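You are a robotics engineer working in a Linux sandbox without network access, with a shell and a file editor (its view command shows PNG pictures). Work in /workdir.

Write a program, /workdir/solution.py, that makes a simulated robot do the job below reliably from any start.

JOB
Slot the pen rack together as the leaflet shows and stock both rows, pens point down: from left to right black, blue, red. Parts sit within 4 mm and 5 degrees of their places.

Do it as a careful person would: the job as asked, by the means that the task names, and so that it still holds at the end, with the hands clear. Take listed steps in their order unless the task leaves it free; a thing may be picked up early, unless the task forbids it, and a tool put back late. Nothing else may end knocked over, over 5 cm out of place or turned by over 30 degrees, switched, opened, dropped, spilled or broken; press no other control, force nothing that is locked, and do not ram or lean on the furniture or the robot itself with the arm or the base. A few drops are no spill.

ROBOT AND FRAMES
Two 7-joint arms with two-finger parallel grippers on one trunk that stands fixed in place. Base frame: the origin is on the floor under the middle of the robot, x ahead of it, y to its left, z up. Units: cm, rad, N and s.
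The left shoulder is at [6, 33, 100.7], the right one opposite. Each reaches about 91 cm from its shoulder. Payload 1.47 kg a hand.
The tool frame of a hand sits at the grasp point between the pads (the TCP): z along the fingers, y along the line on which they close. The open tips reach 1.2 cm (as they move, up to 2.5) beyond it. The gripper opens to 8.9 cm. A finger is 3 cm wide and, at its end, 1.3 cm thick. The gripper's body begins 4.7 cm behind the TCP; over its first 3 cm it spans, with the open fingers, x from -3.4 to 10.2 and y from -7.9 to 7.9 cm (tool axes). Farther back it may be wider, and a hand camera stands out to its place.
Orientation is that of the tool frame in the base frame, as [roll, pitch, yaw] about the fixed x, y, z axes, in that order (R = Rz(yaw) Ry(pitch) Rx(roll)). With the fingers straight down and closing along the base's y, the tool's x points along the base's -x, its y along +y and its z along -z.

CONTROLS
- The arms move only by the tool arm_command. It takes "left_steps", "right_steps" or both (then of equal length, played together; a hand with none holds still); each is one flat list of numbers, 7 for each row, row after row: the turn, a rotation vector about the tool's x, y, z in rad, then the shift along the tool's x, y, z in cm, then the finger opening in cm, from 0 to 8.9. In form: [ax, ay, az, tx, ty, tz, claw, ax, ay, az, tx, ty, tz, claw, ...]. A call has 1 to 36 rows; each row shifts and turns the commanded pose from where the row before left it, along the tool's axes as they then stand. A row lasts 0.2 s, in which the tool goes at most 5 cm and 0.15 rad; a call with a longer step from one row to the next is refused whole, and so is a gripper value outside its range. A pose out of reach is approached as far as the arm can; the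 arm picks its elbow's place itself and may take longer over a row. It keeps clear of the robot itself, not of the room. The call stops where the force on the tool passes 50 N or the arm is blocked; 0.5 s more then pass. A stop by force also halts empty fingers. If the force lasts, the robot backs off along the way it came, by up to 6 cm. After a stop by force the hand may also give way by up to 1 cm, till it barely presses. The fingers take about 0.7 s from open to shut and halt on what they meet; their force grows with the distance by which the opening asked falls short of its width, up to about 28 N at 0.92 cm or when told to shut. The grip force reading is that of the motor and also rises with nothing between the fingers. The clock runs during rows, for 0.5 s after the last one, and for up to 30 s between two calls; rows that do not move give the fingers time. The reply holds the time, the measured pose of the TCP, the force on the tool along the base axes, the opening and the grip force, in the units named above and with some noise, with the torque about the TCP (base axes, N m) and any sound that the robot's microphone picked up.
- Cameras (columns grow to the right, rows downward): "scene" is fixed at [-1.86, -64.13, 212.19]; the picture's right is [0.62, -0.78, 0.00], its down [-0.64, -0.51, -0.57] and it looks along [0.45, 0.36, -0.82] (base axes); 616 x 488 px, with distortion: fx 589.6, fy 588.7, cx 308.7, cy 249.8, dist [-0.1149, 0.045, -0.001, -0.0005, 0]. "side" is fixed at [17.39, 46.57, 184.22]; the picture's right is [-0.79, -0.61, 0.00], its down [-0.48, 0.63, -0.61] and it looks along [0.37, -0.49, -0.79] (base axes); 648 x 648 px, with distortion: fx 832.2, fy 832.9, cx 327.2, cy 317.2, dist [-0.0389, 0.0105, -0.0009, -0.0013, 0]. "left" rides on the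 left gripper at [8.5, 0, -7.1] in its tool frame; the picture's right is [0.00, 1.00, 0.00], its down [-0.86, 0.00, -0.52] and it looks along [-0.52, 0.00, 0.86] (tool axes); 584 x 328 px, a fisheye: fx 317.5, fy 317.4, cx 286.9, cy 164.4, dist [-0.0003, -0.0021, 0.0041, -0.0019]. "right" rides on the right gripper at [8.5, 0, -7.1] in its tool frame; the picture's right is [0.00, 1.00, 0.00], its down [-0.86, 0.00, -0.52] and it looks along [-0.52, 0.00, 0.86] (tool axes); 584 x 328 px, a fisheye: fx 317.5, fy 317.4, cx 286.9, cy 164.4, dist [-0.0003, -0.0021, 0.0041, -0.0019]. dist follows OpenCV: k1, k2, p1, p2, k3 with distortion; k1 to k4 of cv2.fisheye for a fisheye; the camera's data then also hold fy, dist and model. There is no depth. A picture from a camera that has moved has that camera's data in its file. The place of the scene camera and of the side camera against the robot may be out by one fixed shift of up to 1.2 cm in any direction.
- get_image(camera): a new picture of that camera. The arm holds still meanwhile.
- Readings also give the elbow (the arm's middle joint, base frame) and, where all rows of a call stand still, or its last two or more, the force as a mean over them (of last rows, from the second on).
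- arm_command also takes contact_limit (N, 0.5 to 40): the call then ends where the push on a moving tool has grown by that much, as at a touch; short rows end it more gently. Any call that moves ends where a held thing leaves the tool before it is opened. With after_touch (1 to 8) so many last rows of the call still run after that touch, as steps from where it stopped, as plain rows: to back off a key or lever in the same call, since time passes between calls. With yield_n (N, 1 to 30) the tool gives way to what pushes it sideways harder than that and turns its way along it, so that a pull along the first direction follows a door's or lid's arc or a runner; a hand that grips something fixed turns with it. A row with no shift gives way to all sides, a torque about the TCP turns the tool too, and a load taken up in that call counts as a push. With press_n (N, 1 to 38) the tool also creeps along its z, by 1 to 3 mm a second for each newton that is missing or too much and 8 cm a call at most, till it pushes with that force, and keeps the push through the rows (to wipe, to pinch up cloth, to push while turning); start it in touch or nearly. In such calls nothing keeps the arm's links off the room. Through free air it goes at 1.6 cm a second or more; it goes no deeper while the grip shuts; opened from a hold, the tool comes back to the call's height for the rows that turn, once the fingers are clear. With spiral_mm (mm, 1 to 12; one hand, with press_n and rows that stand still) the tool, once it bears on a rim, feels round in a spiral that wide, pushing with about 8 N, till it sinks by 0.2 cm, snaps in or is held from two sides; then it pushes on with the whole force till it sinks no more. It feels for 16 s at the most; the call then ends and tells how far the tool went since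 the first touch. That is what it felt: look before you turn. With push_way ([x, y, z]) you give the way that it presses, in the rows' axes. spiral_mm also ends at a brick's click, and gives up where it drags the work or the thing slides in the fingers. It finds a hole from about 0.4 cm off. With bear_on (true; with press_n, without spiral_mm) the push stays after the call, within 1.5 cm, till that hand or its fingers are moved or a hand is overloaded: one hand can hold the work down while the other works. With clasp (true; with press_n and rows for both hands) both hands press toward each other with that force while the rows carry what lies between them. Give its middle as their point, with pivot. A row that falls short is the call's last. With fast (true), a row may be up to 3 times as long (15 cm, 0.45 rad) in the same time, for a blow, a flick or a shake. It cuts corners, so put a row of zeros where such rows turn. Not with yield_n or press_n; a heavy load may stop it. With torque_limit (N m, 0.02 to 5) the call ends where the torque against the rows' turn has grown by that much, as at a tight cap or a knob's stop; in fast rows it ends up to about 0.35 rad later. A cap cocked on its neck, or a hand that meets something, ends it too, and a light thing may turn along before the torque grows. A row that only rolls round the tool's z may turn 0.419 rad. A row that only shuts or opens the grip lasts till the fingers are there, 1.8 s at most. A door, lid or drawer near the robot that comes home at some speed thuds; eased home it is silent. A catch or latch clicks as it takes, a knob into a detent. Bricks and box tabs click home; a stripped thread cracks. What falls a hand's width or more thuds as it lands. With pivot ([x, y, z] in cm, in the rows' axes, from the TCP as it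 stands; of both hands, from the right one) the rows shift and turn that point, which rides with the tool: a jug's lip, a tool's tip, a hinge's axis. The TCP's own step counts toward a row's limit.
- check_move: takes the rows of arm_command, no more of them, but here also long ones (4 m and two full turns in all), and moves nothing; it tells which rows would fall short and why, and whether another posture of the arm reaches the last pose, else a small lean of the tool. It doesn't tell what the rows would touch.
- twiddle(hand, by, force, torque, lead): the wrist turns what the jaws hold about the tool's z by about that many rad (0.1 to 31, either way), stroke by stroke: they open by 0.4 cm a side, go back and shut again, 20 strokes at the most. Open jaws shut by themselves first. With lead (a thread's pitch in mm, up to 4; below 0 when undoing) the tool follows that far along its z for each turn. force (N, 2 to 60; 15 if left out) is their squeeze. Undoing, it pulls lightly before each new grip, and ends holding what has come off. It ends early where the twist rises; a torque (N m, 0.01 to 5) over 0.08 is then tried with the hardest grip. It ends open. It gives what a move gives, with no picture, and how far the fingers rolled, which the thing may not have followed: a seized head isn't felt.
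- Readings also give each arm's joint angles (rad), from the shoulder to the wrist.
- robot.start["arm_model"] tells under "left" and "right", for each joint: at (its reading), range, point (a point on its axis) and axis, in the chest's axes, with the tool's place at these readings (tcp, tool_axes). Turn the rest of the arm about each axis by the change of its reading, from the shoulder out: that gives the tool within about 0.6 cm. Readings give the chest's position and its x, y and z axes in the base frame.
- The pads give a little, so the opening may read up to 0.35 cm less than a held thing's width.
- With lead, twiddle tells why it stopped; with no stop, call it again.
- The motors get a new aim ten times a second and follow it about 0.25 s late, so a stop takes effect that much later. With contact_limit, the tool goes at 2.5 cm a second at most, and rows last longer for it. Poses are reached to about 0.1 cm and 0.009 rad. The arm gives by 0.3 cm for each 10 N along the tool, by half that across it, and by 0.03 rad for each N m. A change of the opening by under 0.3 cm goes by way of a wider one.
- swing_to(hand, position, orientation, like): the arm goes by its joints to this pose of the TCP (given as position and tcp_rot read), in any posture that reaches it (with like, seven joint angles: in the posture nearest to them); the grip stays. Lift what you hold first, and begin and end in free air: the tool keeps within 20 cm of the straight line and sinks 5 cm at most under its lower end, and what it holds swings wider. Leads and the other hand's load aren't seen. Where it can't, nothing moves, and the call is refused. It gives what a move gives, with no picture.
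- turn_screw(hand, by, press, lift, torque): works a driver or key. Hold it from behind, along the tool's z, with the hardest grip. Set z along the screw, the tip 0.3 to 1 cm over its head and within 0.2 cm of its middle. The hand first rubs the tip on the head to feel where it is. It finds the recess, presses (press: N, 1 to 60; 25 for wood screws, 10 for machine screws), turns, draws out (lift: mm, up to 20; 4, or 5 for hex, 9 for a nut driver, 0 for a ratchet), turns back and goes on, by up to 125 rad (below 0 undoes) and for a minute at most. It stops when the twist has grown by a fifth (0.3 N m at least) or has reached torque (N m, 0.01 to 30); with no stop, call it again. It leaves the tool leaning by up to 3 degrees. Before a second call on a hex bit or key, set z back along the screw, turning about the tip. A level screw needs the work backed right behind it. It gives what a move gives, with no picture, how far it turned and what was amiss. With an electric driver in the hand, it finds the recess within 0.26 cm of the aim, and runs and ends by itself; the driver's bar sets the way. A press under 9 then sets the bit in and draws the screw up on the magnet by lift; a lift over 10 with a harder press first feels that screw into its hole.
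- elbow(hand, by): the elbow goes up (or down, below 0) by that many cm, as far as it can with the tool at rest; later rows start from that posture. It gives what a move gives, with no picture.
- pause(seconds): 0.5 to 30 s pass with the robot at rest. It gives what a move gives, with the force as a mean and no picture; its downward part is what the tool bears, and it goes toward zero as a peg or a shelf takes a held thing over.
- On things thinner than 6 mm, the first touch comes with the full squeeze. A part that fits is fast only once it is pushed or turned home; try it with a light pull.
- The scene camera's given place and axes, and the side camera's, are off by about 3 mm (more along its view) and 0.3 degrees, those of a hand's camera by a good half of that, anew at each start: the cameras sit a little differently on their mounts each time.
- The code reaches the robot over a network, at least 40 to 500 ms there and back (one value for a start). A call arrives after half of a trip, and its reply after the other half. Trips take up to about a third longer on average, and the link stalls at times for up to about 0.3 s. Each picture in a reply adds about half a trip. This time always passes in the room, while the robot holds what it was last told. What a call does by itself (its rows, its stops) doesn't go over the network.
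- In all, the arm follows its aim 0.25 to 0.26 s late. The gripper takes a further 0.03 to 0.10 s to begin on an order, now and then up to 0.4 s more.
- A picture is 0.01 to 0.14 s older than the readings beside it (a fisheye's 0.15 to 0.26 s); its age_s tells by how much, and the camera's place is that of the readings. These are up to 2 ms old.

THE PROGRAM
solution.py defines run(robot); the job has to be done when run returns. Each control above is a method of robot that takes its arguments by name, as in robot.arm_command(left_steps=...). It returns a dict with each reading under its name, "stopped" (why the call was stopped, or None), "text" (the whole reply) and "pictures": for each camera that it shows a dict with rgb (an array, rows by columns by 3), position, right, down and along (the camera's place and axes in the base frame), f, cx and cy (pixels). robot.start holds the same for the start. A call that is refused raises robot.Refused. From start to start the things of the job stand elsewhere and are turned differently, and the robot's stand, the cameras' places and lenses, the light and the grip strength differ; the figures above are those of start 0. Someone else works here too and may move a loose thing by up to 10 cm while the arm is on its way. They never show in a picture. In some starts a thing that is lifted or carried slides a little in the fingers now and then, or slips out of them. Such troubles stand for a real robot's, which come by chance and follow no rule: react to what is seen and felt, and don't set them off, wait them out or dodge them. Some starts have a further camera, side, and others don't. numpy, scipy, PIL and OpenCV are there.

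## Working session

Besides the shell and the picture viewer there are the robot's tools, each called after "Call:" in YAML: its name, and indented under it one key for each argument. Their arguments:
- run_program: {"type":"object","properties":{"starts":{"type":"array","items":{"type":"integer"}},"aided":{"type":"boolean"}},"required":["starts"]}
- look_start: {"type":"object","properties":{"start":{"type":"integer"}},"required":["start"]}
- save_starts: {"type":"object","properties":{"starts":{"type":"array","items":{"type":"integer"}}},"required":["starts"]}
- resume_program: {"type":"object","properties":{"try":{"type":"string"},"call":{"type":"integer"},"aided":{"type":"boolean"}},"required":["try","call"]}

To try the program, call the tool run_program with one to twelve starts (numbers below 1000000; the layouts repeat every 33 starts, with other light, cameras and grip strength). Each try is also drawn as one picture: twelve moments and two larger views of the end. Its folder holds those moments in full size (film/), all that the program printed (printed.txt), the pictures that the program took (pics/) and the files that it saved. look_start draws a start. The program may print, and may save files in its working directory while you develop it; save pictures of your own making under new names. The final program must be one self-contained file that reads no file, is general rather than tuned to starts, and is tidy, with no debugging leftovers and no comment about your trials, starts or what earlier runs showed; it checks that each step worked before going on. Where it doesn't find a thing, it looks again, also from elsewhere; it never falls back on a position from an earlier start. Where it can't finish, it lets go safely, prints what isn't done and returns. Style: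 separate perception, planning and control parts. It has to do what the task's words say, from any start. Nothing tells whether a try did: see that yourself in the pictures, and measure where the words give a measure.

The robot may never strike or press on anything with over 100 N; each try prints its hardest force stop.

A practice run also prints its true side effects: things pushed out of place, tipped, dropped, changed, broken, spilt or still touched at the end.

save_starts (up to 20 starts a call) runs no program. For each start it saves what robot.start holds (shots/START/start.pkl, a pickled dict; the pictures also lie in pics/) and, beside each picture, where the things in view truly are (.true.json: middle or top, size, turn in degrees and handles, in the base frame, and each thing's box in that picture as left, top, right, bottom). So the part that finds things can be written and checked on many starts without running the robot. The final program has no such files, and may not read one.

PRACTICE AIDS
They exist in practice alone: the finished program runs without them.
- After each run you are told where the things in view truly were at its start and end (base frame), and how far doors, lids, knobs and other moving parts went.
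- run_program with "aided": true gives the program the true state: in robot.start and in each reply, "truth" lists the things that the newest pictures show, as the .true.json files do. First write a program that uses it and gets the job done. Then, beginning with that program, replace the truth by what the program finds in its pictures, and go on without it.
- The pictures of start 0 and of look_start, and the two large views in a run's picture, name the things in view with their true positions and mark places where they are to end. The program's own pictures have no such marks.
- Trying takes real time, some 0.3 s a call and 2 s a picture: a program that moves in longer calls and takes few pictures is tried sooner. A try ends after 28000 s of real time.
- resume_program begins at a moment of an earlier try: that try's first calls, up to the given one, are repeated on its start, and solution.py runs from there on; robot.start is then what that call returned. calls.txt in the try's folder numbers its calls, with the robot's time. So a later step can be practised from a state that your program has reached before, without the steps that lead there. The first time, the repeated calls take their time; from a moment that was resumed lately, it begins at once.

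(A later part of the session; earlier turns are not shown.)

```bash
cd /workdir && cat src/60_job.py
```

```text
# ======================================================================
# The job
# ======================================================================

# Where to try in turn against an opening as seen, in cm along the base's x and y.
PROBES = [(0, 0), (0, 0), (0, 0.05), (0, -0.05), (0.06, 0), (0, 0.1), (0, -0.1), (-0.06, 0), (0, 0.15), (0, -0.15),
          (0.12, 0.04), (-0.12, -0.04), (0, 0.2), (0, -0.2)]
POISED, CAUGHT, ENGAGED = -0.27, 0.35, 0.6   # depths of an end that is just over its opening, just in it and safely in it
HANDY = 0.4                                  # the least rating of a transfer that can be relied on
MOST_TROUBLES = 4


class Job:
    def __init__(self, robot):
        self.hands = Hand(robot, "left"), Hand(robot, "right")
        self.hands[0].other, self.hands[1].other = self.hands[::-1]
        self.scene, self.calibrated, self.seen_from = Scene(), False, []

    # -------------------------------------------------- getting about

    def obstacles(self, hand):
        return Boxes.joined([self.scene.obstacles(hand.load), hand.other.boxes().grown(2.0), hand.other.reserved])

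    def travel(self, hand, goal):
        route = plan_route(hand.body(), hand.aim, goal, self.obstacles(hand))
        if not hand.can_pass(route):
            raise Blocked(f"the {hand.name} arm cannot follow its route")
        hand.go(*route, step=4.5 if hand.load is None else 2.5)
        note(hand.name[0], 'travel', len(route), rpy(hand.tool), 'q', hand.joints)

    def park(self, hand, yielding=True):
        """Take a hand up and back, and its elbow to the top; if the other arm is in the way, that goes first."""
        home = hand_pose((41, hand.side * 42, 111), 0)
        try:
            if gap_between(hand.aim, home)[0] > 1.0:
                self.travel(hand, home)
        except Blocked:
            if not yielding:
                raise
            self.park(hand.other, False)
            self.travel(hand, home)
        if abs(hand.joints[2]) > 0.3 and hand.load is None:
            hand.swing(home)
            note('swung', hand.joints)

    def wake(self):
        """Bring both hands from wherever they start to above the table."""
        for hand in self.hands:
            hand.opening = WIDE_OPEN
            above = moved(hand.aim, max(0, 111 - hand.aim[2, 3]) * Z)
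            hand.go(above, pose(above[:3, :3], (50, hand.side * 30, 111)), step=4.5)
            hand.swing(hand_pose((63, hand.side * 19, 108), 0, 25))

    def withdraw(self, hand):
        """After trouble, take a hand gently straight up until it is clear of everything."""
        if hand.load is None and hand.opening == 0:
            hand.grip(hand.gap + 0.3)
        steps = np.array([moved(hand.aim, up * Z) for up in np.arange(0, 9, 0.5)])
        room = hand.body().assess(steps, self.obstacles(hand), 0.1)[0]
        target = steps[np.minimum(room, 1.0).argmax()]
        if gap_between(hand.aim, target)[0] > 0.1:
            hand.feel(target, limit=8.0, step=0.3)

    # -------------------------------------------------- looking

    def nearest_hand(self, thing):
        return min(self.hands, key=lambda hand: np.linalg.norm(thing.frame[:3, 3] - hand.shoulder))

    def overview(self):
        """Pictures of the whole work place, each time from a little elsewhere."""
        views = []
        for hand in self.hands:
            for x, y, azimuth, tilt in ((63, 19, 0, 25), (68, 31, -25, 48)):
                offset = RANDOM.uniform((-3, -1, 0), (1, 3, 3)) * bool(self.scene.views) + 3 * Z * (hand.load is not None)
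                with contextlib.suppress(Blocked):
                    self.travel(hand, hand_pose(((x, y, 108) + offset) * [1, hand.side, 1], hand.side * azimuth, tilt))
                views.append(hand.look())
        return views

    def survey(self):
        views = self.overview()
        self.scene.survey(views)
        if any(hand.load is not None for hand in self.hands):
            return
        stores = [self.scene.stands[HOLDER], self.scene.stands[PEN_BLOCK]]
        for stand in stores:
            self.scene.take_stock(stand, views)
        if not self.calibrated:
            self.calibrate()
        for stand in stores:
            parts, hand = self.scene.carried_by(stand), self.nearest_hand(stand)
            if parts:
                self.park(hand.other)
                closer = views + self.inspect(hand, parts, 2, views)
                self.scene.take_stock(stand, closer)
                self.scene.confirm(stand, closer)

    def inspect(self, hand, things, count=1, known=(), with_mount=False, lowest=91.0):
        """Pictures from the places where the hand's camera adds most to what the known views tell about the things."""
        targets, views = {thing: Boxes.joined([self.scene.boxes(thing), hand.other.boxes()]) for thing in things}, []
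        for _ in range(count):
            options = plan_viewpoints(hand.body(), hand.camera, hand.aim, targets, [*known, *views], self.obstacles(hand), with_mount, lowest)
            for option in options[:12]:
                with contextlib.suppress(Blocked):
                    self.travel(hand, option)
                    break
                note('blocked', rpy(option))
            views.append(hand.look())
        return views

    def calibrate(self):
        """Find how each hand's camera sits on its mount, from pictures of the base from all round."""
        base, views = self.scene.base, []
        for hand in self.hands:
            self.park(hand.other)
            views += self.inspect(hand, [base], 3, with_mount=True)
        self.scene.confirm(base, views)
        fit = Fit(BASE, base.frame, views, STANDING, self.scene.boxes(base), free=[hand.camera for hand in self.hands])
        note('calib', rpy(fit.frame), fit.hits, fit.counts, [tw(hand.camera.error) for hand in self.hands])
        self.scene.relocate(base, fit.frame)
        self.calibrated = True

    # -------------------------------------------------- taking and putting down

    def best_transfer(self, parts, goals, drop, extra=Boxes(), without=()):
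        return max((Transfer(hand, part, goals, drop, Boxes.joined([extra, self.scene.obstacles(part, *without)]))
                    for part in parts for hand in self.hands), key=lambda transfer: transfer.rating)

    def pick(self, transfer, errand):
        hand, part, grasp, rise = transfer.hand, transfer.part, transfer.grasp, RISE[transfer.part.shape]
        note('pick', part.name, hand.name, round(transfer.rating, 2), rpy(grasp.tool), grasp.width)
        if transfer.rating == -np.inf:
            raise Trouble(f"no hand can take the {part.name} to its place")
        self.park(hand.other)
        if abs(hand.joints[2]) > 0.6:
            self.park(hand)
        views = self.inspect(hand, [part])
        self.measure_loose(part, views)
        hand.grip(grasp.opening)
        self.travel(hand, moved(transfer.tool, (rise + 1.5 * (part.shape is SIDE)) * Z))
        self.measure_loose(part, views + [hand.look()])
        goal = transfer.tool
        up = Z if part.shape is PLATE else (goal @ inverse(grasp.tool))[:3, 2]
        if part.shape is PLATE:
            hand.settle(moved(goal, 0.8 * Z), rounds=3)
        else:
            hand.settle(moved(goal, (hand.aim[2, 3] - goal[2, 3]) * up))
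        hand.feel(goal, step=0.1 if part.shape is PLATE else 0.45)
        note('at', tw(inverse(goal) @ hand.tool))
        if hand.tool[2, 3] - goal[2, 3] > (0.25 if part.shape is PLATE else 0.5):
            raise Trouble(f"the fingers met something on the way to the {part.name}")
        hand.grip(0.0)
        note('gripped', hand.gap, hand.force, tw(inverse(goal) @ hand.tool))
        if abs(hand.gap - grasp.width) > 0.3:
            hand.grip(grasp.opening)
            raise Trouble(f"the fingers did not close on the {part.name}")
        offset = as_twist(inverse(hand.tool @ grasp.pinch) @ goal @ grasp.pinch) * [1, 0, 1, 0, 1, 0]      # the pads centre the rest
        part.frame = hand.tool @ grasp.pinch @ as_frame(offset) @ inverse(grasp.tool @ grasp.pinch)
        part.carrier, part.grasp, hand.errand = None, grasp, errand
        hand.hold(part)
        hand.go(moved(hand.aim, rise * up), step=0.8)
        if part.shape is not PEN:
            self.measure_load(hand, [hand.look()])

    def measure_loose(self, part, views):
        """Make sure of a part that is to be taken, and of the stand that it is in."""
        if part.carrier is not None:
            self.scene.confirm(part.carrier, views, needed=False)
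        self.scene.confirm(part, views)
        if part.shape is PEN and pen_colour(part.frame, views, self.scene.boxes(part)) not in (part.colour, None):
            raise Trouble(f"the pen is not {part.colour} after all")

    def measure_load(self, hand, views):
        self.scene.confirm(hand.load, views)
        hand.hold(hand.load)

    def release(self, hand):
        """Open the fingers and take them up and away."""
        opening, part = hand.load.grasp.opening, hand.let_go()
        hand.grip(opening)
        hand.go(moved(hand.aim, 0.8 * Z), step=0.2)
        hand.go(moved(hand.aim, (2.0 if part.shape is PLATE else 4.0) * Z), step=1.0)

    def standing_sides(self):
        return Boxes.joined(SIDE.boxes.placed(self.scene.base.frame @ seat.frame) for seat in STEPS[0])

    def handy_places(self, plate):
        """Places on the bare table from which a plate can go to either seat once the side panels stand, and their costs."""
        base, places, grasps = self.scene.base.frame, self.scene.bare_places(), GRASPS[PLATE]
        later, ratings = Boxes.joined([self.standing_sides(), self.scene.obstacles(plate)]), np.full(len(places), -np.inf)
        for hand in self.hands:
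            placing = np.min([rate_strokes(hand.shoulder, grasps, with_spins(PLATE, [base @ seat.frame]), seat.hover, later).max(1)
                              for seat in STEPS[1]], 0) / 2 - [grasp.cost for grasp in grasps]
            easy = np.argsort(-placing)[:12:3]
            taking = rate_strokes(hand.shoulder, [grasps[index] for index in easy], with_spins(PLATE, places), RISE[PLATE], later)
            ratings = np.maximum(ratings, (taking / 2 + placing[easy, None]).reshape(len(easy), -1, 2).max((0, 2)))
        costs = np.linalg.norm(places[:, :3, 3] - base[:3, 3], axis=1) / 50 - ratings
        best = np.argsort(costs)[:min(250, (ratings > HANDY + 0.15).sum())]
        return places[best], costs[best]

    def plate_to_stage(self):
        """A transfer to a handier place for a plate that the side panels would put out of reach, or None."""
        sides, base = self.scene.loose(SIDE), self.scene.base.frame
        for plate in sorted(self.scene.loose(PLATE), key=lambda plate: -plate.frame[0, 3]):
            rating = min(self.best_transfer([plate], [base @ seat.frame], seat.hover, self.standing_sides(), sides).rating
                         for seat in STEPS[1])
            note('later', rpy(plate.frame), round(rating, 2))
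            places = self.handy_places(plate)[0] if rating < HANDY else ()
            if len(places):
                transfer = self.best_transfer([plate], places, RISE[PLATE])
                if transfer.rating > rating:
                    return transfer
        return None

    def lay_down(self, hand):
        """Put the held plate on the bare table."""
        plate = hand.load
        goal = best_goal(hand, *self.handy_places(plate), RISE[PLATE], self.scene.obstacles(plate))
        self.travel(hand, hand.tool_for(moved(goal, RISE[PLATE] * Z)))
        self.measure_load(hand, [hand.look()])
        hand.feel(hand.tool_for(moved(goal, 0.7 * Z)), step=0.45)
        hand.feel(hand.tool_for(moved(goal, -0.3 * Z)), step=0.12)
        note('laid', rpy(plate.frame))
        if plate.frame[2, 3] - goal[2, 3] > 0.4:
            raise Trouble("the plate met something on its way to the table")
        plate.frame = upright(plate.frame, TABLE_Z + SHEET / 2)
        self.release(hand)
        self.scene.confirm(plate, [hand.look()], needed=False)

    def fetch(self, seats):
        """Pick up the part for the seat that is hardest to fill; before the side panels, the plates that must make way."""
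        staging = self.plate_to_stage() if seats == STEPS[0] else None
        if staging is not None:
            return self.pick(staging, None)
        transfers = {}
        for seat in seats:
            parts = self.scene.loose(seat.shape, seat.colour)
            if not parts:
                raise Trouble(f"no part for the {seat.name} is to be seen")
            transfers[seat] = self.best_transfer(parts, [self.scene.base.frame @ seat.frame], seat.hover)
        seat = min(seats, key=lambda seat: transfers[seat].rating)
        return self.pick(transfers[seat], seat)

    # -------------------------------------------------- putting parts in

    def measure_rack(self, hand, seat, anew):
        """Look with both hands at the held part and at the way into its seat; if asked, the free hand finds a new place first."""
        rack, views = [self.scene.part_in(guide) for guide in seat.guides if guide] or [self.scene.base], [hand.look()]
        if anew:
            self.seen_from += self.inspect(hand.other, [hand.load] + rack, 1, views + self.seen_from, lowest=82.0)
        views.append(self.seen_from[-1] if anew else hand.other.look())
        self.scene.measure_rack(views)
        self.measure_load(hand, views)

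    def peck(self, hand, seat, turned, depths, probe):
        """Try to get the first end of the held part that is still out into its opening."""
        home, lead, ends = self.scene.base.frame @ seat.frame, int((depths < CAUGHT).argmax()), apply(inverse(turned), seat.ends)
        targets, order = self.scene.mouths(seat), np.arange(len(ends))
        inward = (-0.4, 0.04)[lead] * (seat.shape is SIDE)       # a corner first finds the groove well short of its end
        targets[lead:] += home[:3, :3] @ (PROBES[probe] + (0,) + inward * X)
        start = np.where(order < lead, np.minimum(depths, ENGAGED), max(seat.entry - seat.clear, min(depths[lead], 0)) + POISED)
        start = start + (order > lead) * (POISED - ENGAGED)
        finish = np.where(order > lead, POISED, ENGAGED)
        above, inside = (hand.tool_for(line_up(home @ turned, ends, targets - np.outer(each, Z), lead)) for each in (start, finish))
        if probe:
            hand.trim(0.25)
        hand.settle(*[moved(hand.aim, 0.15 * Z)] * (probe > 0), above, rounds=1 if probe or lead else 3)
        hand.feel(inside, limit=2.0, step=0.25 if seat.shape is PEN else 0.07)
        note('peck', lead, probe, (apply(hand.load.frame, ends) - self.scene.mouths(seat)).dot(home[:3, :3]).ravel(), hand.force)

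    def push_home(self, hand, seat, turned, limit):
        home = self.scene.base.frame @ seat.frame @ turned
        if hand.load.frame[2, 3] - home[2, 3] > 0.6:
            hand.feel(hand.tool_for(moved(home, 0.4 * Z)), limit=limit, step=0.3 if seat.shape is PEN else 0.15)
        hand.feel(hand.tool_for(moved(home, -0.4 * Z)), limit=limit, step=0.1)
        note('home', limit, tw(inverse(home) @ hand.load.frame), hand.force)

    def insert(self, hand, seat, turned):
        """Lower the held part into its seat, one end after the other, looking before each move."""
        part, self.seen_from = hand.load, []
        ends, probes, limits = apply(inverse(turned), seat.ends), [0] * len(seat.ends), [3.0, 5.0, 8.0, 12.0]
        for attempt in range(30):
            self.measure_rack(hand, seat, anew=attempt % 7 == 0)
            depths = (self.scene.mouths(seat) - apply(part.frame, ends))[:, 2]
            lead = int((depths < CAUGHT).argmax())
            note('depths', depths)
            if depths.min() > seat.entry - 0.3 and len(limits) < 4:
                return
            if depths.min() >= CAUGHT and limits:
                self.push_home(hand, seat, turned, limits.pop(0))
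            elif depths.min() < CAUGHT and probes[lead] < len(PROBES):
                self.peck(hand, seat, turned, depths, probes[lead])
                probes[lead] += 1
            else:
                break
        raise Trouble(f"the {seat.name} does not go in")

    def fill(self, hand, seat):
        part, home = hand.load, self.scene.base.frame @ seat.frame
        goal = best_goal(hand, [home], [0.0], seat.hover, self.scene.obstacles(part))
        self.park(hand.other)
        self.travel(hand, hand.tool_for(moved(goal, seat.hover * Z)))
        hand.reserved = hand.boxes(1.0).placed(shift(0, 0, -seat.hover))
        try:
            self.insert(hand, seat, inverse(home) @ goal)
        finally:
            hand.reserved = Boxes()
        part.carrier, part.seat, part.place = self.scene.base, seat, seat.frame @ inverse(home) @ goal
        self.release(hand)
        views = [each.look() for each in self.hands]
        self.scene.measure_rack(views)
        self.scene.measure(part, views, UNSEATED)
        note('SEATED', seat.name, *self.scene.misfit(part, seat))

    # -------------------------------------------------- the whole job

    def build(self):
        while self.scene.open_seats():
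            hand = next((hand for hand in self.hands if hand.load is not None), None)
            if hand is None:
                self.fetch(self.scene.open_seats())
            elif hand.errand is None:
                self.lay_down(hand)
            else:
                self.fill(hand, hand.errand)

    def audit(self):
        """Look the rack over from both sides."""
        parts, views = self.scene.carried_by(self.scene.base), []
        for hand in self.hands:
            self.park(hand.other)
            views += self.inspect(hand, parts, 2, views)
        self.scene.measure_rack(views)
        for part in parts:
            seen = self.scene.measure(part, views, UNSEATED)
            note('AUDIT', part.seat.name, seen, *self.scene.misfit(part, part.seat), part.colour and pen_colour(part.frame, views, self.scene.boxes(part)))

    def work(self):
        self.wake()
        for _ in range(MOST_TROUBLES):
            try:
                for hand in self.hands:
                    self.withdraw(hand)
                self.survey()
                self.build()
                self.audit()
                break
            except Trouble as trouble:
                note('TROUBLE', trouble)
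                print(f"Trouble: {trouble}. Looking again.")
        for hand in self.hands:
            self.park(hand)


def run(robot):
    Job(robot).work()
```

```bash
cd /workdir && for s in 3 8 9 12 14 15; do echo "== $s"; grep -nE "TROUBLE|AUDIT" runs/020_start$s/notes.txt | cut -c1-200; done; cat dev/build.py; ls runs/020_start3; cat dev/track.py
```

```text
== 3
36:[39 72s] TROUBLE the base is not where it was
687:[523 874s] TROUBLE the left arm fell short of its goal
720:[553 958s] TROUBLE there is no free way for the arm
751:[581 1056s] AUDIT back hole plate True [-0.05 -0.03  0.05] [ 0.23 -0.02  0.2 ] None
753:[581 1056s] AUDIT front hole plate True [ 0.   -0.02  0.02] [-0.09 -0.03  0.03] None
755:[581 1056s] AUDIT header True [-0.1   0.07  0.03] [-0.15 -0.32  0.11] None
757:[581 1056s] AUDIT left side panel True [-0.08 -0.04  0.06] [-0.42  0.1  -0.25] None
759:[581 1056s] AUDIT right side panel True [ 0.    0.01 -0.03] [-0.41 -0.27 -0.08] None
761:[581 1056s] AUDIT red pen of the back row True [-0.03 -0.21  0.04] [-3.87 -1.81 -0.  ] red
763:[581 1056s] AUDIT black pen of the front row True [ 0.11 -0.16  0.05] [-0.14  0.43  0.  ] black
765:[581 1056s] AUDIT blue pen of the back row True [0.06 0.   0.04] [-1.99 -3.23  0.  ] blue
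767:[581 1056s] AUDIT blue pen of the front row True [-0.08  0.26  0.05] [4.77 3.39 0.  ] blue
769:[581 1056s] AUDIT red pen of the front row True [-0.08 -0.09  0.03] [-2.9   3.17  0.  ] red
771:[581 1056s] AUDIT black pen of the back row True [0.02 0.06 0.02] [ 2.63 -2.98  0.  ] black
== 8
529:[410 727s] TROUBLE the pen has left the right hand
549:[426 769s] TROUBLE the left arm fell short of its goal
579:[446 820s] TROUBLE no part for the black pen of the front row is to be seen
608:[467 890s] TROUBLE no part for the black pen of the front row is to be seen
== 9
709:[515 794s] AUDIT back hole plate True [ 0.05 -0.04  0.02] [-0.2   0.15  0.32] None
711:[515 794s] AUDIT front hole plate True [-0.   -0.06  0.04] [-0.01  0.2   0.12] None
713:[515 794s] AUDIT header True [ 0.06  0.01 -0.1 ] [ 0.12 -0.08  0.14] None
715:[515 794s] AUDIT left side panel True [-0.04 -0.1   0.05] [-0.31 -0.11 -0.27] None
717:[515 794s] AUDIT right side panel True [0.03 0.04 0.03] [0.24 0.34 0.03] None
719:[515 794s] AUDIT red pen of the back row True [ 0.05 -0.2   0.01] [-0.28 -1.72 -0.  ] red
721:[515 794s] AUDIT black pen of the back row True [ 0.19 -0.04  0.  ] [ 0.07  0.04 -0.  ] black
723:[515 794s] AUDIT blue pen of the front row True [-0.11 -0.23  0.03] [-4.07  3.06  0.  ] blue
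725:[515 794s] AUDIT blue pen of the back row True [ 0.03 -0.19  0.03] [-3.5   1.85 -0.  ] blue
727:[515 794s] AUDIT red pen of the front row True [ 0.22 -0.07  0.01] [ 2.07 -4.2  -0.  ] red
729:[515 794s] AUDIT black pen of the front row True [-0.18 -0.22  0.02] [-0.05 -0.15 -0.  ] black
== 12
665:[495 799s] AUDIT back hole plate True [0.07 0.07 0.04] [-0.08 -0.17  0.4 ] None
667:[495 799s] AUDIT front hole plate True [-0.02 -0.02  0.08] [-0.12  0.26  0.66] None
669:[495 799s] AUDIT header True [0.07 0.01 0.02] [ 0.03 -0.29  0.18] None
671:[495 799s] AUDIT right side panel True [0.08 0.03 0.04] [0.04 0.08 0.07] None
673:[495 799s] AUDIT left side panel True [-0.02 -0.02  0.02] [-0.2   0.17 -0.2 ] None
675:[495 799s] AUDIT red pen of the back row True [0.15 0.1  0.08] [ 2.6  -2.54  0.  ] red
677:[495 799s] AUDIT black pen of the front row True [-0.06  0.01  0.04] [-1.79  2.28  0.  ] black
679:[495 799s] AUDIT blue pen of the back row True [0.11 0.01 0.05] [-2.4  -2.56  0.  ] blue
681:[495 799s] AUDIT blue pen of the front row True [-0.05 -0.18  0.04] [ 0.99 -2.19  0.  ] blue
683:[495 799s] AUDIT red pen of the front row True [ 0.09 -0.2   0.05] [-0.35 -2.54 -0.  ] red
685:[495 799s] AUDIT black pen of the back row True [0.22 0.05 0.05] [ 2.11 -4.2  -0.  ] black
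== 14
71:[76 133s] TROUBLE the side panel is not where it was
89:[93 173s] TROUBLE the left arm fell short of its goal
92:[96 178s] TROUBLE the side panel has left the left hand
94:[100 186s] TROUBLE the left arm fell short of its goal
== 15
485:[365 563s] TROUBLE the left arm fell short of its goal
736:[543 910s] AUDIT back hole plate True [0.06 0.06 0.03] [-0.23  0.28 -0.04] None
738:[543 910s] AUDIT front hole plate True [0.04 0.02 0.05] [ 0.05 -0.55  0.44] None
740:[543 910s] AUDIT header True [0.01 0.   0.13] [ 0.3  -0.12 -0.13] None
742:[543 910s] AUDIT right side panel True [0.07 0.03 0.02] [ 0.17 -0.15  0.04] None
744:[543 910s] AUDIT left side panel True [ 0.09 -0.03 -0.02] [-0.12 -0.04 -0.29] None
746:[543 910s] AUDIT blue pen of the back row True [ 0.05 -0.33  0.11] [-6.08  2.03 -0.  ] blue
748:[543 910s] AUDIT black pen of the back row True [ 0.12 -0.09  0.11] [-3.64 -3.2  -0.  ] black
750:[543 910s] AUDIT red pen of the back row True [-0.12  0.22  0.08] [ 3.73 -0.7  -0.  ] red
752:[543 910s] AUDIT black pen of the front row True [-0.03  0.14  0.07] [ 3.47 -1.55 -0.  ] black
754:[543 910s] AUDIT blue pen of the front row True [-0.02 -0.12  0.06] [-3.46 -1.62 -0.  ] blue
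756:[543 910s] AUDIT red pen of the front row True [-0.11 -0.18  0.05] [-3.95  3.34 -0.  ] red
"""build.py [exp.py] [--replay RUN CALL] [--final]"""
import sys,glob
a=sys.argv[1:]; src=''.join(open(f).read() for f in sorted(glob.glob('/workdir/src/*.py')))
if '--final' in a: open('/workdir/solution.py','w').write(src.rstrip()+'\n'); sys.exit()
rep=()
if '--replay' in a: i=a.index('--replay'); rep=(f'/workdir/runs/{a[i+1]}/log.pkl',int(a[i+2])); a=a[:i]+a[i+3:]
out='/workdir/solution.py'
if '--out' in a: i=a.index('--out'); out=a[i+1]; a=a[:i]+a[i+2:]
open(out,'w').write(src+''.join(open(f).read()+'\n' for f in a)+f'REPLAY={rep!r}\n'+open('/workdir/dev/tail.py').read())
calls.txt
film
film.png
log.pkl
notes.txt
pics
printed.txt
solution.py
"""track.py RUN [name...]: when the true poses changed"""
import pickle,sys,numpy as np
l=pickle.load(open(f'/workdir/runs/{sys.argv[1]}/log.pkl','rb')); known={}
for i,(n,k,o) in enumerate(l):
    if n not in('start','get_image'): continue
    for t in o.get('truth') or []:
        if 'yaw' not in t or (sys.argv[2:] and not any(a in t['name'] for a in sys.argv[2:])): continue
        key=(tuple(t['centre']),t['yaw'],t['tilt']); S=known.setdefault(t['name'],set())
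        if key not in S and i>12: print(i,t['name'],*key)
        S.add(key)
```

```bash
cd /workdir && python3 dev/track.py 020_start3 base holder block leaflet rest | head -20; sed -n 1,50p runs/020_start3/notes.txt | cut -c1-220; cat runs/020_start3/printed.txt | tail -20 | cut -c1-400
```

```text
325 pen block (67.0, -25.2, 76.5) -71.0 0
461 pen block (67.0, -25.3, 76.5) -71.0 0
[6 16s] l travel 1 [ 63.01  18.98 108.01 179.68 -24.92   0.23] q [ 0.07  0.05  0.21  1.81 -0.16  0.87  0.36]
[9 19s] l travel 1 [  67.95   31.04  108.17 -179.62  -48.19  -25.27] q [-0.08  0.03  0.06  2.    0.81  0.46 -1.07]
[12 20s] r travel 1 [ 63.03 -18.99 108.04 179.91 -25.1    0.  ] q [ 0.23  0.05  0.05  1.81 -0.16  0.87  0.36]
[15 23s] r travel 1 [ 67.94 -30.95 108.1  179.68 -48.24  25.27] q [ 0.08  0.03 -0.1   2.    0.82  0.46 -1.08]
[16 23s] stand base (array([60.91, -3.17, 74.08,  0.1 , -0.08,  0.  ]), array([254, 291, 221, 188]), array([282, 333, 225, 199]), np.float64(0.91))
[16 23s] stand panel holder (array([64.14, 18.29, 74.04, -0.1 , -0.01, -7.79]), array([54, 18, 56, 52]), array([64, 20, 64, 60]), np.float64(0.85))
[16 23s] stand pen block (array([ 66.97, -25.37,  73.99,  -0.01,  -0.09,  19.69]), array([80, 75, 77, 83]), array([95, 94, 82, 84]), np.float64(0.88))
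[16 23s] plate [75.24 -7.31 75.53  0.02 -0.    7.25] [199 195 181 171] [203 203 181 174] 0.97
[16 23s] plate [81.39 -6.53 75.51  0.01 -0.    7.32] [139 189 158 143] [145 199 158 145] 0.96
[16 23s] plate [82.13 -9.63 74.35  0.05 -0.03  7.22] [86 69 85 85] [150 202 150 144] 0.5
[16 23s] plate [81.37 -3.72 74.33 -0.03 -0.04  7.31] [86 58 80 82] [145 199 158 145] 0.47
[16 23s] plate [ 75.83 -10.41  74.37   0.05  -0.02   7.17] [ 62  53 120 119] [203 202 197 179] 0.45
[16 23s] plate [75.09 -4.54 74.36 -0.04 -0.03  7.22] [ 50  46 125 128] [201 202 204 192] 0.43
[16 23s] plate [ 88.02 -55.84  75.45   0.    -0.     1.18] [ 0  0 49 18] [  0  37 121 145] 0.22
[16 23s] plate [ 82.88 -56.51  75.45   0.01  -0.    -0.2 ] [ 0  0  3 49] [  0  40 145 104] 0.18
[16 23s] plate [ 78.84 -54.51  75.45  -0.01  -0.    19.34] [ 0  7 16  7] [  0  40 155  63] 0.11
[16 23s] slot header [68.62 17.64 74.59 -0.03  2.76 -7.84] [81 95 68 73] [ 84 101  72  77] 0.94
[16 23s] slot side panel [ 64.19  18.29  74.65   0.81  -0.03 -97.59] [47 32 63 62] [50 42 85 81] 0.78
[16 23s] slot side panel [59.78 18.84 74.61 -0.98  0.03 81.96] [64 21 55 25] [70 39 61 31] 0.8
[16 23s] pen red [ 63.3  -22.2   74.71   0.27  -0.04  19.69] [49 32 13 40] [62 46 16 42] 0.78
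[16 23s] pen black [ 64.71 -26.17  74.71   0.1    0.2   19.69] [31 31 15 13] [41 39 22 16] 0.73
[16 23s] pen blue [ 66.19 -30.16  74.62  -0.52  -0.18  19.69] [14 25 52 12] [18 31 58 16] 0.8
[16 23s] pen blue [ 67.77 -20.56  74.68   0.19  -0.27  19.69] [46 56 12 43] [71 80 16 44] 0.73
[16 23s] pen red [ 69.19 -24.55  74.72  -0.11  -0.32  19.69] [20 48 12 12] [29 72 16 16] 0.67
[16 23s] pen black [ 70.56 -28.4   74.65   0.34   0.08  19.69] [ 8 34 39 10] [17 58 52 16] 0.61
[18 41s] r travel 1 [ 40.91 -42.05 111.18 179.79   0.11  -0.17] q [-0.15 -0.39 -0.08  2.   -0.03  1.52 -0.22]
[20 46s] l travel 1 [ 61.5    4.85  91.18 161.12  22.4   70.42] q [0.26 0.36 0.14 1.88 0.55 0.61 1.28]
[23 50s] l travel 1 [  63.13    1.09   92.6  -167.82   -8.48  -27.73] q [ 0.47  0.58  0.15  1.41 -0.35  1.06  0.28]
[26 55s] l travel 1 [  57.75    3.07   92.12 -170.    -39.3  -112.01] q [-0.45  0.56  0.91  1.84  0.35  0.79 -1.78]
[29 59s] l travel 1 [ 41.09  42.04 111.06 179.97  -0.11   0.  ] q [-1.17 -0.53  0.67  1.99  0.32  1.58 -0.57]
[30 61s] swung [-0.25 -0.39 -0.    2.01  0.    1.51 -0.25]
[32 65s] r travel 1 [  62.39   -4.09   91.78 -164.67   -3.09   16.79] q [0.21 0.55 0.24 1.49 0.16 1.04 0.03]
[35 69s] r travel 1 [  64.38  -10.86   91.99 -160.6    24.69  -80.39] q [0.23 0.34 0.06 1.89 0.64 0.6  1.28]
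[38 72s] r travel 1 [ 60.72 -13.5   93.18 170.68  -3.5  -96.72] q [ 0.44  0.56 -0.14  1.35  0.09  1.41  1.98]
[39 72s] measure base [60.81 -3.16 74.18 -0.37 -0.3  -0.02] d [-0.1   0.01  0.1  -0.47 -0.22 -0.02] 927 2086 0.44
[39 72s] TROUBLE the base is not where it was
[41 77s] l travel 1 [ 62.32  18.96 110.7  179.79 -24.81   0.17] q [-0.06  0.03  0.35  1.76 -0.16  0.94  0.35]
[44 79s] l travel 1 [  67.62   31.1   110.9  -179.51  -48.01  -25.21] q [-0.16 -0.    0.13  1.96  0.73  0.52 -0.99]
[47 84s] r travel 1 [ 60.46 -20.37 109.82 179.68 -25.21   0.11] q [ 0.36 -0.05 -0.09  1.88 -0.16  0.9   0.34]
[50 86s] r travel 1 [ 66.21 -32.23 110.34 179.62 -48.01  25.32] q [ 0.34 -0.05 -0.39  2.02  0.74  0.51 -1.02]
[51 86s] stand base (array([60.92, -3.18, 74.06,  0.06, -0.05,  0.  ]), array([211, 257, 272, 211]), array([251, 310, 279, 219]), np.float64(0.89))
[51 86s] stand panel holder (array([64.16, 18.29, 74.02, -0.04,  0.03, -7.89]), array([ 65,  75,  39,  38,  16,  92,  26,  12, 115,  58,  61,  52,  69,  76,  61,  36]), array([ 71,  78,  40,  41,  21,  99,  28,  18, 125,
[51 86s] stand pen block (array([ 67.  , -25.37,  73.99,   0.04,  -0.2 ,  19.7 ]), array([75, 41,  0,  0, 47, 23, 18, 77, 52, 12,  6, 54, 38, 38, 84,  8,  9, 23, 10, 11, 34, 81, 30, 13,  9, 33, 13, 14]), array([94, 55,  
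[51 86s] plate [75.27 -7.31 75.51 -0.02  0.01  7.3 ] [198 195 157 142] [203 202 157 144] 0.97
[51 86s] plate [81.43 -6.53 75.48 -0.04  0.01  7.34] [148 191 146 144] [151 203 147 145] 0.97
[51 86s] plate [46.14 -7.59 75.45  0.    0.   -0.15] [ 9 47 37 22] [ 24 143 120  39] 0.35
[51 86s] plate [45.68 -4.73 74.25 -0.   -0.   -0.13] [ 5 46 30 21] [ 22 121  96  56] 0.34
[51 86s] plate [ 86.71 -55.96  75.45  -0.    -0.     0.91] [ 0  0 50 10] [  0  40 105 145] 0.2
[51 86s] plate [ 83.35 -55.64  75.45   0.01   0.    -8.5 ] [ 0  0 29 21] [  0  40 141 128] 0.16
[51 86s] slot header [68.63 17.62 74.61 -0.04  2.88 -7.91] [75 90 52 78] [78 99 61 87] 0.89
Trouble: the base is not where it was. Looking again.
Trouble: the left arm fell short of its goal. Looking again.
Trouble: there is no free way for the arm. Looking again.
```

```bash
cd /workdir && cat dev/tail.py dev/load.py dev/dry.py; cat /tmp/ed.py
```

```text
# ---------------------------------------------------------------- development harness
import pickle, time, sys, traceback, os
np.set_printoptions(precision=2, suppress=True, linewidth=170)
class EndOfLog(BaseException): pass
class Recorder:
    def __init__(s, robot, replay=None, upto=0):
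        s.robot=robot; s.Refused=robot.Refused if robot else type('Refused',(Exception,),{})
        s.old=pickle.load(open(replay,'rb'))[:upto+1] if replay else []
        s.start=s.old[0][2] if s.old else robot.start
        s.log=[('start',{},s.start)]; s.time=0; s.truth=s.start.get('truth')
    def __getattr__(s,n):
        def f(**k):
            i=len(s.log)
            if i<len(s.old):
                m,k0,o=s.old[i]
                if m!=n or k0.keys()!=k.keys(): raise EndOfLog(f'replay differs at {i}: {m} {list(k0)} vs {n} {list(k)}')
                if 'refused' in o: s.log.append((n,k,o)); raise s.Refused(o['refused'])
            else:
                if s.robot is None: raise EndOfLog('end')
                try: o=getattr(s.robot,n)(**k)
                except s.Refused as e:
                    s.log.append((n,k,{'refused':str(e)})); raise
            s.log.append((n,k,o)); s.time=o.get('time',s.time)
            if 'truth' in o: s.truth=o['truth']
            return o
        return f
REC=None
NOTES=None
def note(*a):
    print(f'[{len(REC.log)-1} {REC.time:.0f}s]',*a,file=NOTES or sys.stdout,flush=True)
def rpy(F): return np.r_[F[:3,3],Rotation.from_matrix(F[:3,:3]).as_euler('xyz',degrees=True)]
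def tw(F): t=as_twist(F); return np.r_[t[:3],np.degrees(t[3:])]
def extra(o): return ' | '.join(l for l in o['text'].split('\n') if not l.startswith(('left_','right_','time','chest','left joints','right joints')))[:400]
_call=Hand.call
def call(self,control,**k):
    o=_call(self,control,**k); opts={a:b for a,b in k.items() if not a.endswith('_steps') and control=='arm_command'}
    if opts or o.get('stopped') or extra(o) or VERBOSE: note(self.name[0],control[:5],opts,self.tool[:3,3],'F',self.force,'gap',self.gap,extra(o))
    return o
Hand.call=call
VERBOSE=False
_run=globals().get('main_run') or run
def run(robot,replay=REPLAY):
    global REC,NOTES
    if robot: NOTES=open('notes.txt','w')
    REC=Recorder(robot,*replay); t=time.process_time()
    try: _run(REC)
    except EndOfLog as e: print('ENDOFLOG',e)
    except Exception: traceback.print_exc(file=NOTES or sys.stdout); print(traceback.format_exc()[-300:])
    finally:
        note('cpu',round(time.process_time()-t))
        if robot: pickle.dump(REC.log,open('log.pkl','wb'))
import pickle,json,glob,sys,time
for f in sorted(glob.glob('/workdir/src/*.py')): exec(compile(open(f).read(),f,'exec'))
def note(*a):
    if globals().get('DEBUG'): print(*a)
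def rpy(F): return np.r_[F[:3,3],Rotation.from_matrix(F[:3,:3]).as_euler('xyz',degrees=True)]
def tw(F): t=as_twist(F); return np.r_[t[:3],np.degrees(t[3:])]
np.set_printoptions(precision=2,suppress=True,linewidth=170)
SH={'left':np.array([6,33,100.7]),'right':np.array([6,-33,100.7])}
def toolof(o,h): return pose(Rotation.from_euler('xyz',o[h+'_tcp_rot']).as_matrix(),o[h+'_position'])
def layout(n):
    T={}
    for f in glob.glob(f'/workdir/shots/{n}/pics/*.true.json'):
        for t in json.load(open(f))['things']:
            if 'yaw' in t: T[(t['name'],tuple(t['centre']))]=t
    g=lambda nm:sorted([t for t in T.values() if t['name']==nm],key=lambda t:t['centre'][0])
    F=lambda t,z,a:shift(t['centre'][0],t['centre'][1],z)@spin(Z,t['yaw']+a)
    L=dict(plates=[F(t,75.45,90) for t in g('hole plate')],header=F(g('header panel')[0],74.6,90),sides=[F(t,74.6,90) for t in g('side panel')],pens=[F(t,74.6,0) for t in g('click pen')])
    L['base']=[F(t,74,90) for t in g('pen rack base')]; L['block']=[F(t,74,90) for t in g('pen block')]
    return L,T
def xya(F): return np.r_[F[:3,3],heading(F[:3,0])]
def logviews(run):
    l=pickle.load(open(f'/workdir/runs/{run}/log.pkl','rb')); out=[];last=l[0][2]; st=last
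    cams={c:Camera(p) for c,p in st['pictures'].items()}
    off={h:(toolof(st,h)@CAMERA)[:3,3]-st['pictures'][h]['position'] for h in SH}
    for i,(n,k,o) in enumerate(l):
        if 'time' in o: last=o
        if n=='get_image':
            for c,p in o['pictures'].items():
                v=View(cams[c],moved(camera_pose(p),off.get(c,0)),Boxes.joined(Body(SH[h],last[h+'_finger_gap']).boxes(toolof(last,h),np.array(last[h+'_elbow'])) for h in SH),p['rgb']); v.name=c; v.read=last; v.truth=o.get('truth'); v.call=i; out.append(v)
    return out,cams,l
def drawfit(fits,vi=0,scale=3,crop=True):
    v=fits[0].outlines[vi].view
    im=cv2.resize(np.clip(v.image[...,::-1],0,255).astype(np.uint8),None,fx=scale,fy=scale,interpolation=cv2.INTER_CUBIC); U=[]
    for f in fits:
        o=f.outlines[vi]; u=v.project(apply(f.frame,o.points)); U.append(u)
        for a,ok,m in zip(u,o.found,f.misses[vi]):
            cv2.circle(im,tuple(((a+.5)*scale-.5).round().astype(int)),1,(0,255,0) if ok and abs(m)<.9 else (0,0,255),-1)
    U=np.vstack(U)
    if crop and len(U):
        a=np.maximum((U.min(0)-12)*scale,0).astype(int); b=((U.max(0)+12)*scale).astype(int); im=im[a[1]:b[1],a[0]:b[0]]
    return im
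def sheet(ims,path,width=1900):
    x=y=h=0; pos=[]
    for im in ims:
        if x+im.shape[1]>width and x: x=0;y+=h;h=0
        pos.append((x,y)); x+=im.shape[1]+4; h=max(h,im.shape[0]+4)
    out=np.zeros((y+h,max(p[0]+im.shape[1] for p,im in zip(pos,ims)),3),np.uint8)
    for (x,y),im in zip(pos,ims): out[y:y+im.shape[0],x:x+im.shape[1]]=im
    cv2.imwrite(path,out)
def flatten(v,F,x0,x1,z0,z1,y,res=0.02,ax='xz'):
    a,b=np.meshgrid(np.arange(x0,x1,res),np.arange(z1,z0,-res)); c=0*a+y
    P=np.stack({'xz':[a,c,b],'yz':[c,a,b],'yx':[b,a,c]}[ax],-1)
    im=np.ascontiguousarray(np.clip(v.colours(v.project(apply(F,P)))[...,::-1],0,255).astype(np.uint8))
    for x in np.arange(np.ceil(x0),x1):
        cv2.putText(im,f'{x:.0f}',(int((x-x0)/res),12),0,.4,(0,255,255))
        for z in np.arange(np.ceil(z0),z1): cv2.circle(im,(int((x-x0)/res),int((z1-z)/res)),1,(0,255,255),-1)
    for z in np.arange(np.ceil(z0),z1): cv2.putText(im,f'{z:.0f}',(0,int((z1-z)/res)),0,.4,(0,255,255))
    return im
"""Offline dry run of the whole job with an ideal robot and ideal sight: dry.py [layouts]"""
_n=__name__; __name__='x'
exec(open('/workdir/dev/p1.py').read())
import traceback,copy
START=pickle.load(open('/workdir/runs/013_start1/log.pkl','rb'))[0][2]
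class Fake:
    Refused=type('Refused',(Exception,),{})
    def __init__(s): s.start=START; s.T={h:toolof(START,h) for h in SH}; s.gap={h:8.9 for h in SH}; s.t=0; s.width=0; s.pics=0; s.calls=0
    def reply(s):
        o={'stopped':None,'text':''}; s.calls+=1
        for h,T in s.T.items():
            P=Posture(SH[h],T[None]); e=(3*P.frames[0,2,:3,3]-SH[h])/2
            o.update({h+'_position':T[:3,3],h+'_tcp_rot':Rotation.from_matrix(T[:3,:3]).as_euler('xyz'),h+'_finger_gap':s.gap[h],h+'_contact_force':np.zeros(3),h+'_joint angles':np.zeros(7),h+'_elbow':e})
        return o
    def arm_command(s,**k):
        for h in SH:
            for r in np.reshape(k.get(h+'_steps',[]),(-1,7)):
                assert np.linalg.norm(r[:3])<=.15 and np.linalg.norm(r[3:6])<=5
                s.T[h]=s.T[h]@pose(turn(r[:3]),r[3:6]); s.gap[h]=r[6] or s.width; s.t+=max(.2,np.linalg.norm(r[3:6])/2.5*('contact_limit' in k))
        s.t+=.8; return s.reply()
    def swing_to(s,hand,position,orientation,like): s.T[hand]=pose(Rotation.from_euler('xyz',orientation).as_matrix(),position); s.t+=3; return s.reply()
    def check_move(s,**k): return {'text':''}
    def pause(s,**k): return s.reply()
    def get_image(s,camera):
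        C=s.T[camera]@CAMERA; s.pics+=1
        return {'pictures':{camera:dict(START['pictures'][camera],position=C[:3,3],right=C[:3,0],down=C[:3,1],along=C[:3,2])}}
LOG=[]
def note(*a):
    if a[0]=='pick': LOG.append(f'{a[1][:2]}:{a[2][0]}{a[3]:.1f}')
    if a[0]=='TROUBLE': LOG.append('TROUBLE '+' '.join(f.name for f in traceback.extract_tb(a[1].__traceback__)[2:]))
    if a[0]=='laid': LOG.append(str(a[1][[0,1,5]].round()))
    if globals().get('DEBUG'): print(*a)
def dry(n):
    R=Fake(); J=Job(R); S=J.scene=scene_of(n); LOG.clear(); t=time.process_time()
    for h in J.hands: h.camera_offset=0
    S.measure=lambda *a,**k:True; S.measure_rack=lambda *a:None; S.survey=S.take_stock=lambda *a,**k:None; J.calibrated=True; S.furniture=furniture(*S.base.frame[:2,3]); globals()['pen_colour']=lambda *a:None; globals()['MOST_TROUBLES']=1
    rest=S.loose(PLATE)[0].frame.copy(); rest[:3,3]=np.mean([p.frame[:3,3] for p in S.loose(PLATE)],0); rest[2,3]=74
    def maps(views,colour,height,others):
        g=plan_grid(74.2); F=np.array([shift(*p) for p in g.reshape(-1,3)])
        ok=Boxes.joined([others,Boxes([rest],[(5.6,5.7,1)])]).gaps(F,np.zeros(3),1.0).reshape(g.shape[:2])>.5
        return None,ok&(g[...,0]>S.base.frame[0,3]-13.5)&(g[...,1]>S.base.frame[1,3]-43)&(g[...,1]<58)
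    globals()['plan_maps']=maps
    pk=J.pick
    def pick(tr,e): R.width=tr.grasp.width; pk(tr,e)
    J.pick=pick; r='ok'
    try: J.work()
    except Exception as e: r=repr(e)+' '+' '.join(f.name for f in traceback.extract_tb(e.__traceback__)[2:])
    if globals().get('DEBUG') and r!='ok': traceback.print_exc()
    return f'{n:2d} {r} sim {R.t:.0f} cpu {time.process_time()-t:.0f} pics {R.pics} calls {R.calls} '+' '.join(LOG)
if _n=='__main__':
    import multiprocessing as mp; dry.__module__='__main__'; N=[int(a) for a in sys.argv[1:]] or range(33); DEBUG=False
    with mp.get_context('fork').Pool(2) as P:
        for s in P.imap(dry,N): print(s,flush=True)
def sub(f,a,b,n=1):
    f='/workdir/src/'+f; s=open(f).read(); assert s.count(a)>=1,(f,a); open(f,'w').write(s.replace(a,b) if n==0 else s.replace(a,b,n))
def between(f,a,b,new):
    f='/workdir/src/'+f; s=open(f).read(); i=s.index(a); j=s.index(b,i) if b else len(s); open(f,'w').write(s[:i]+new+s[j:])
```

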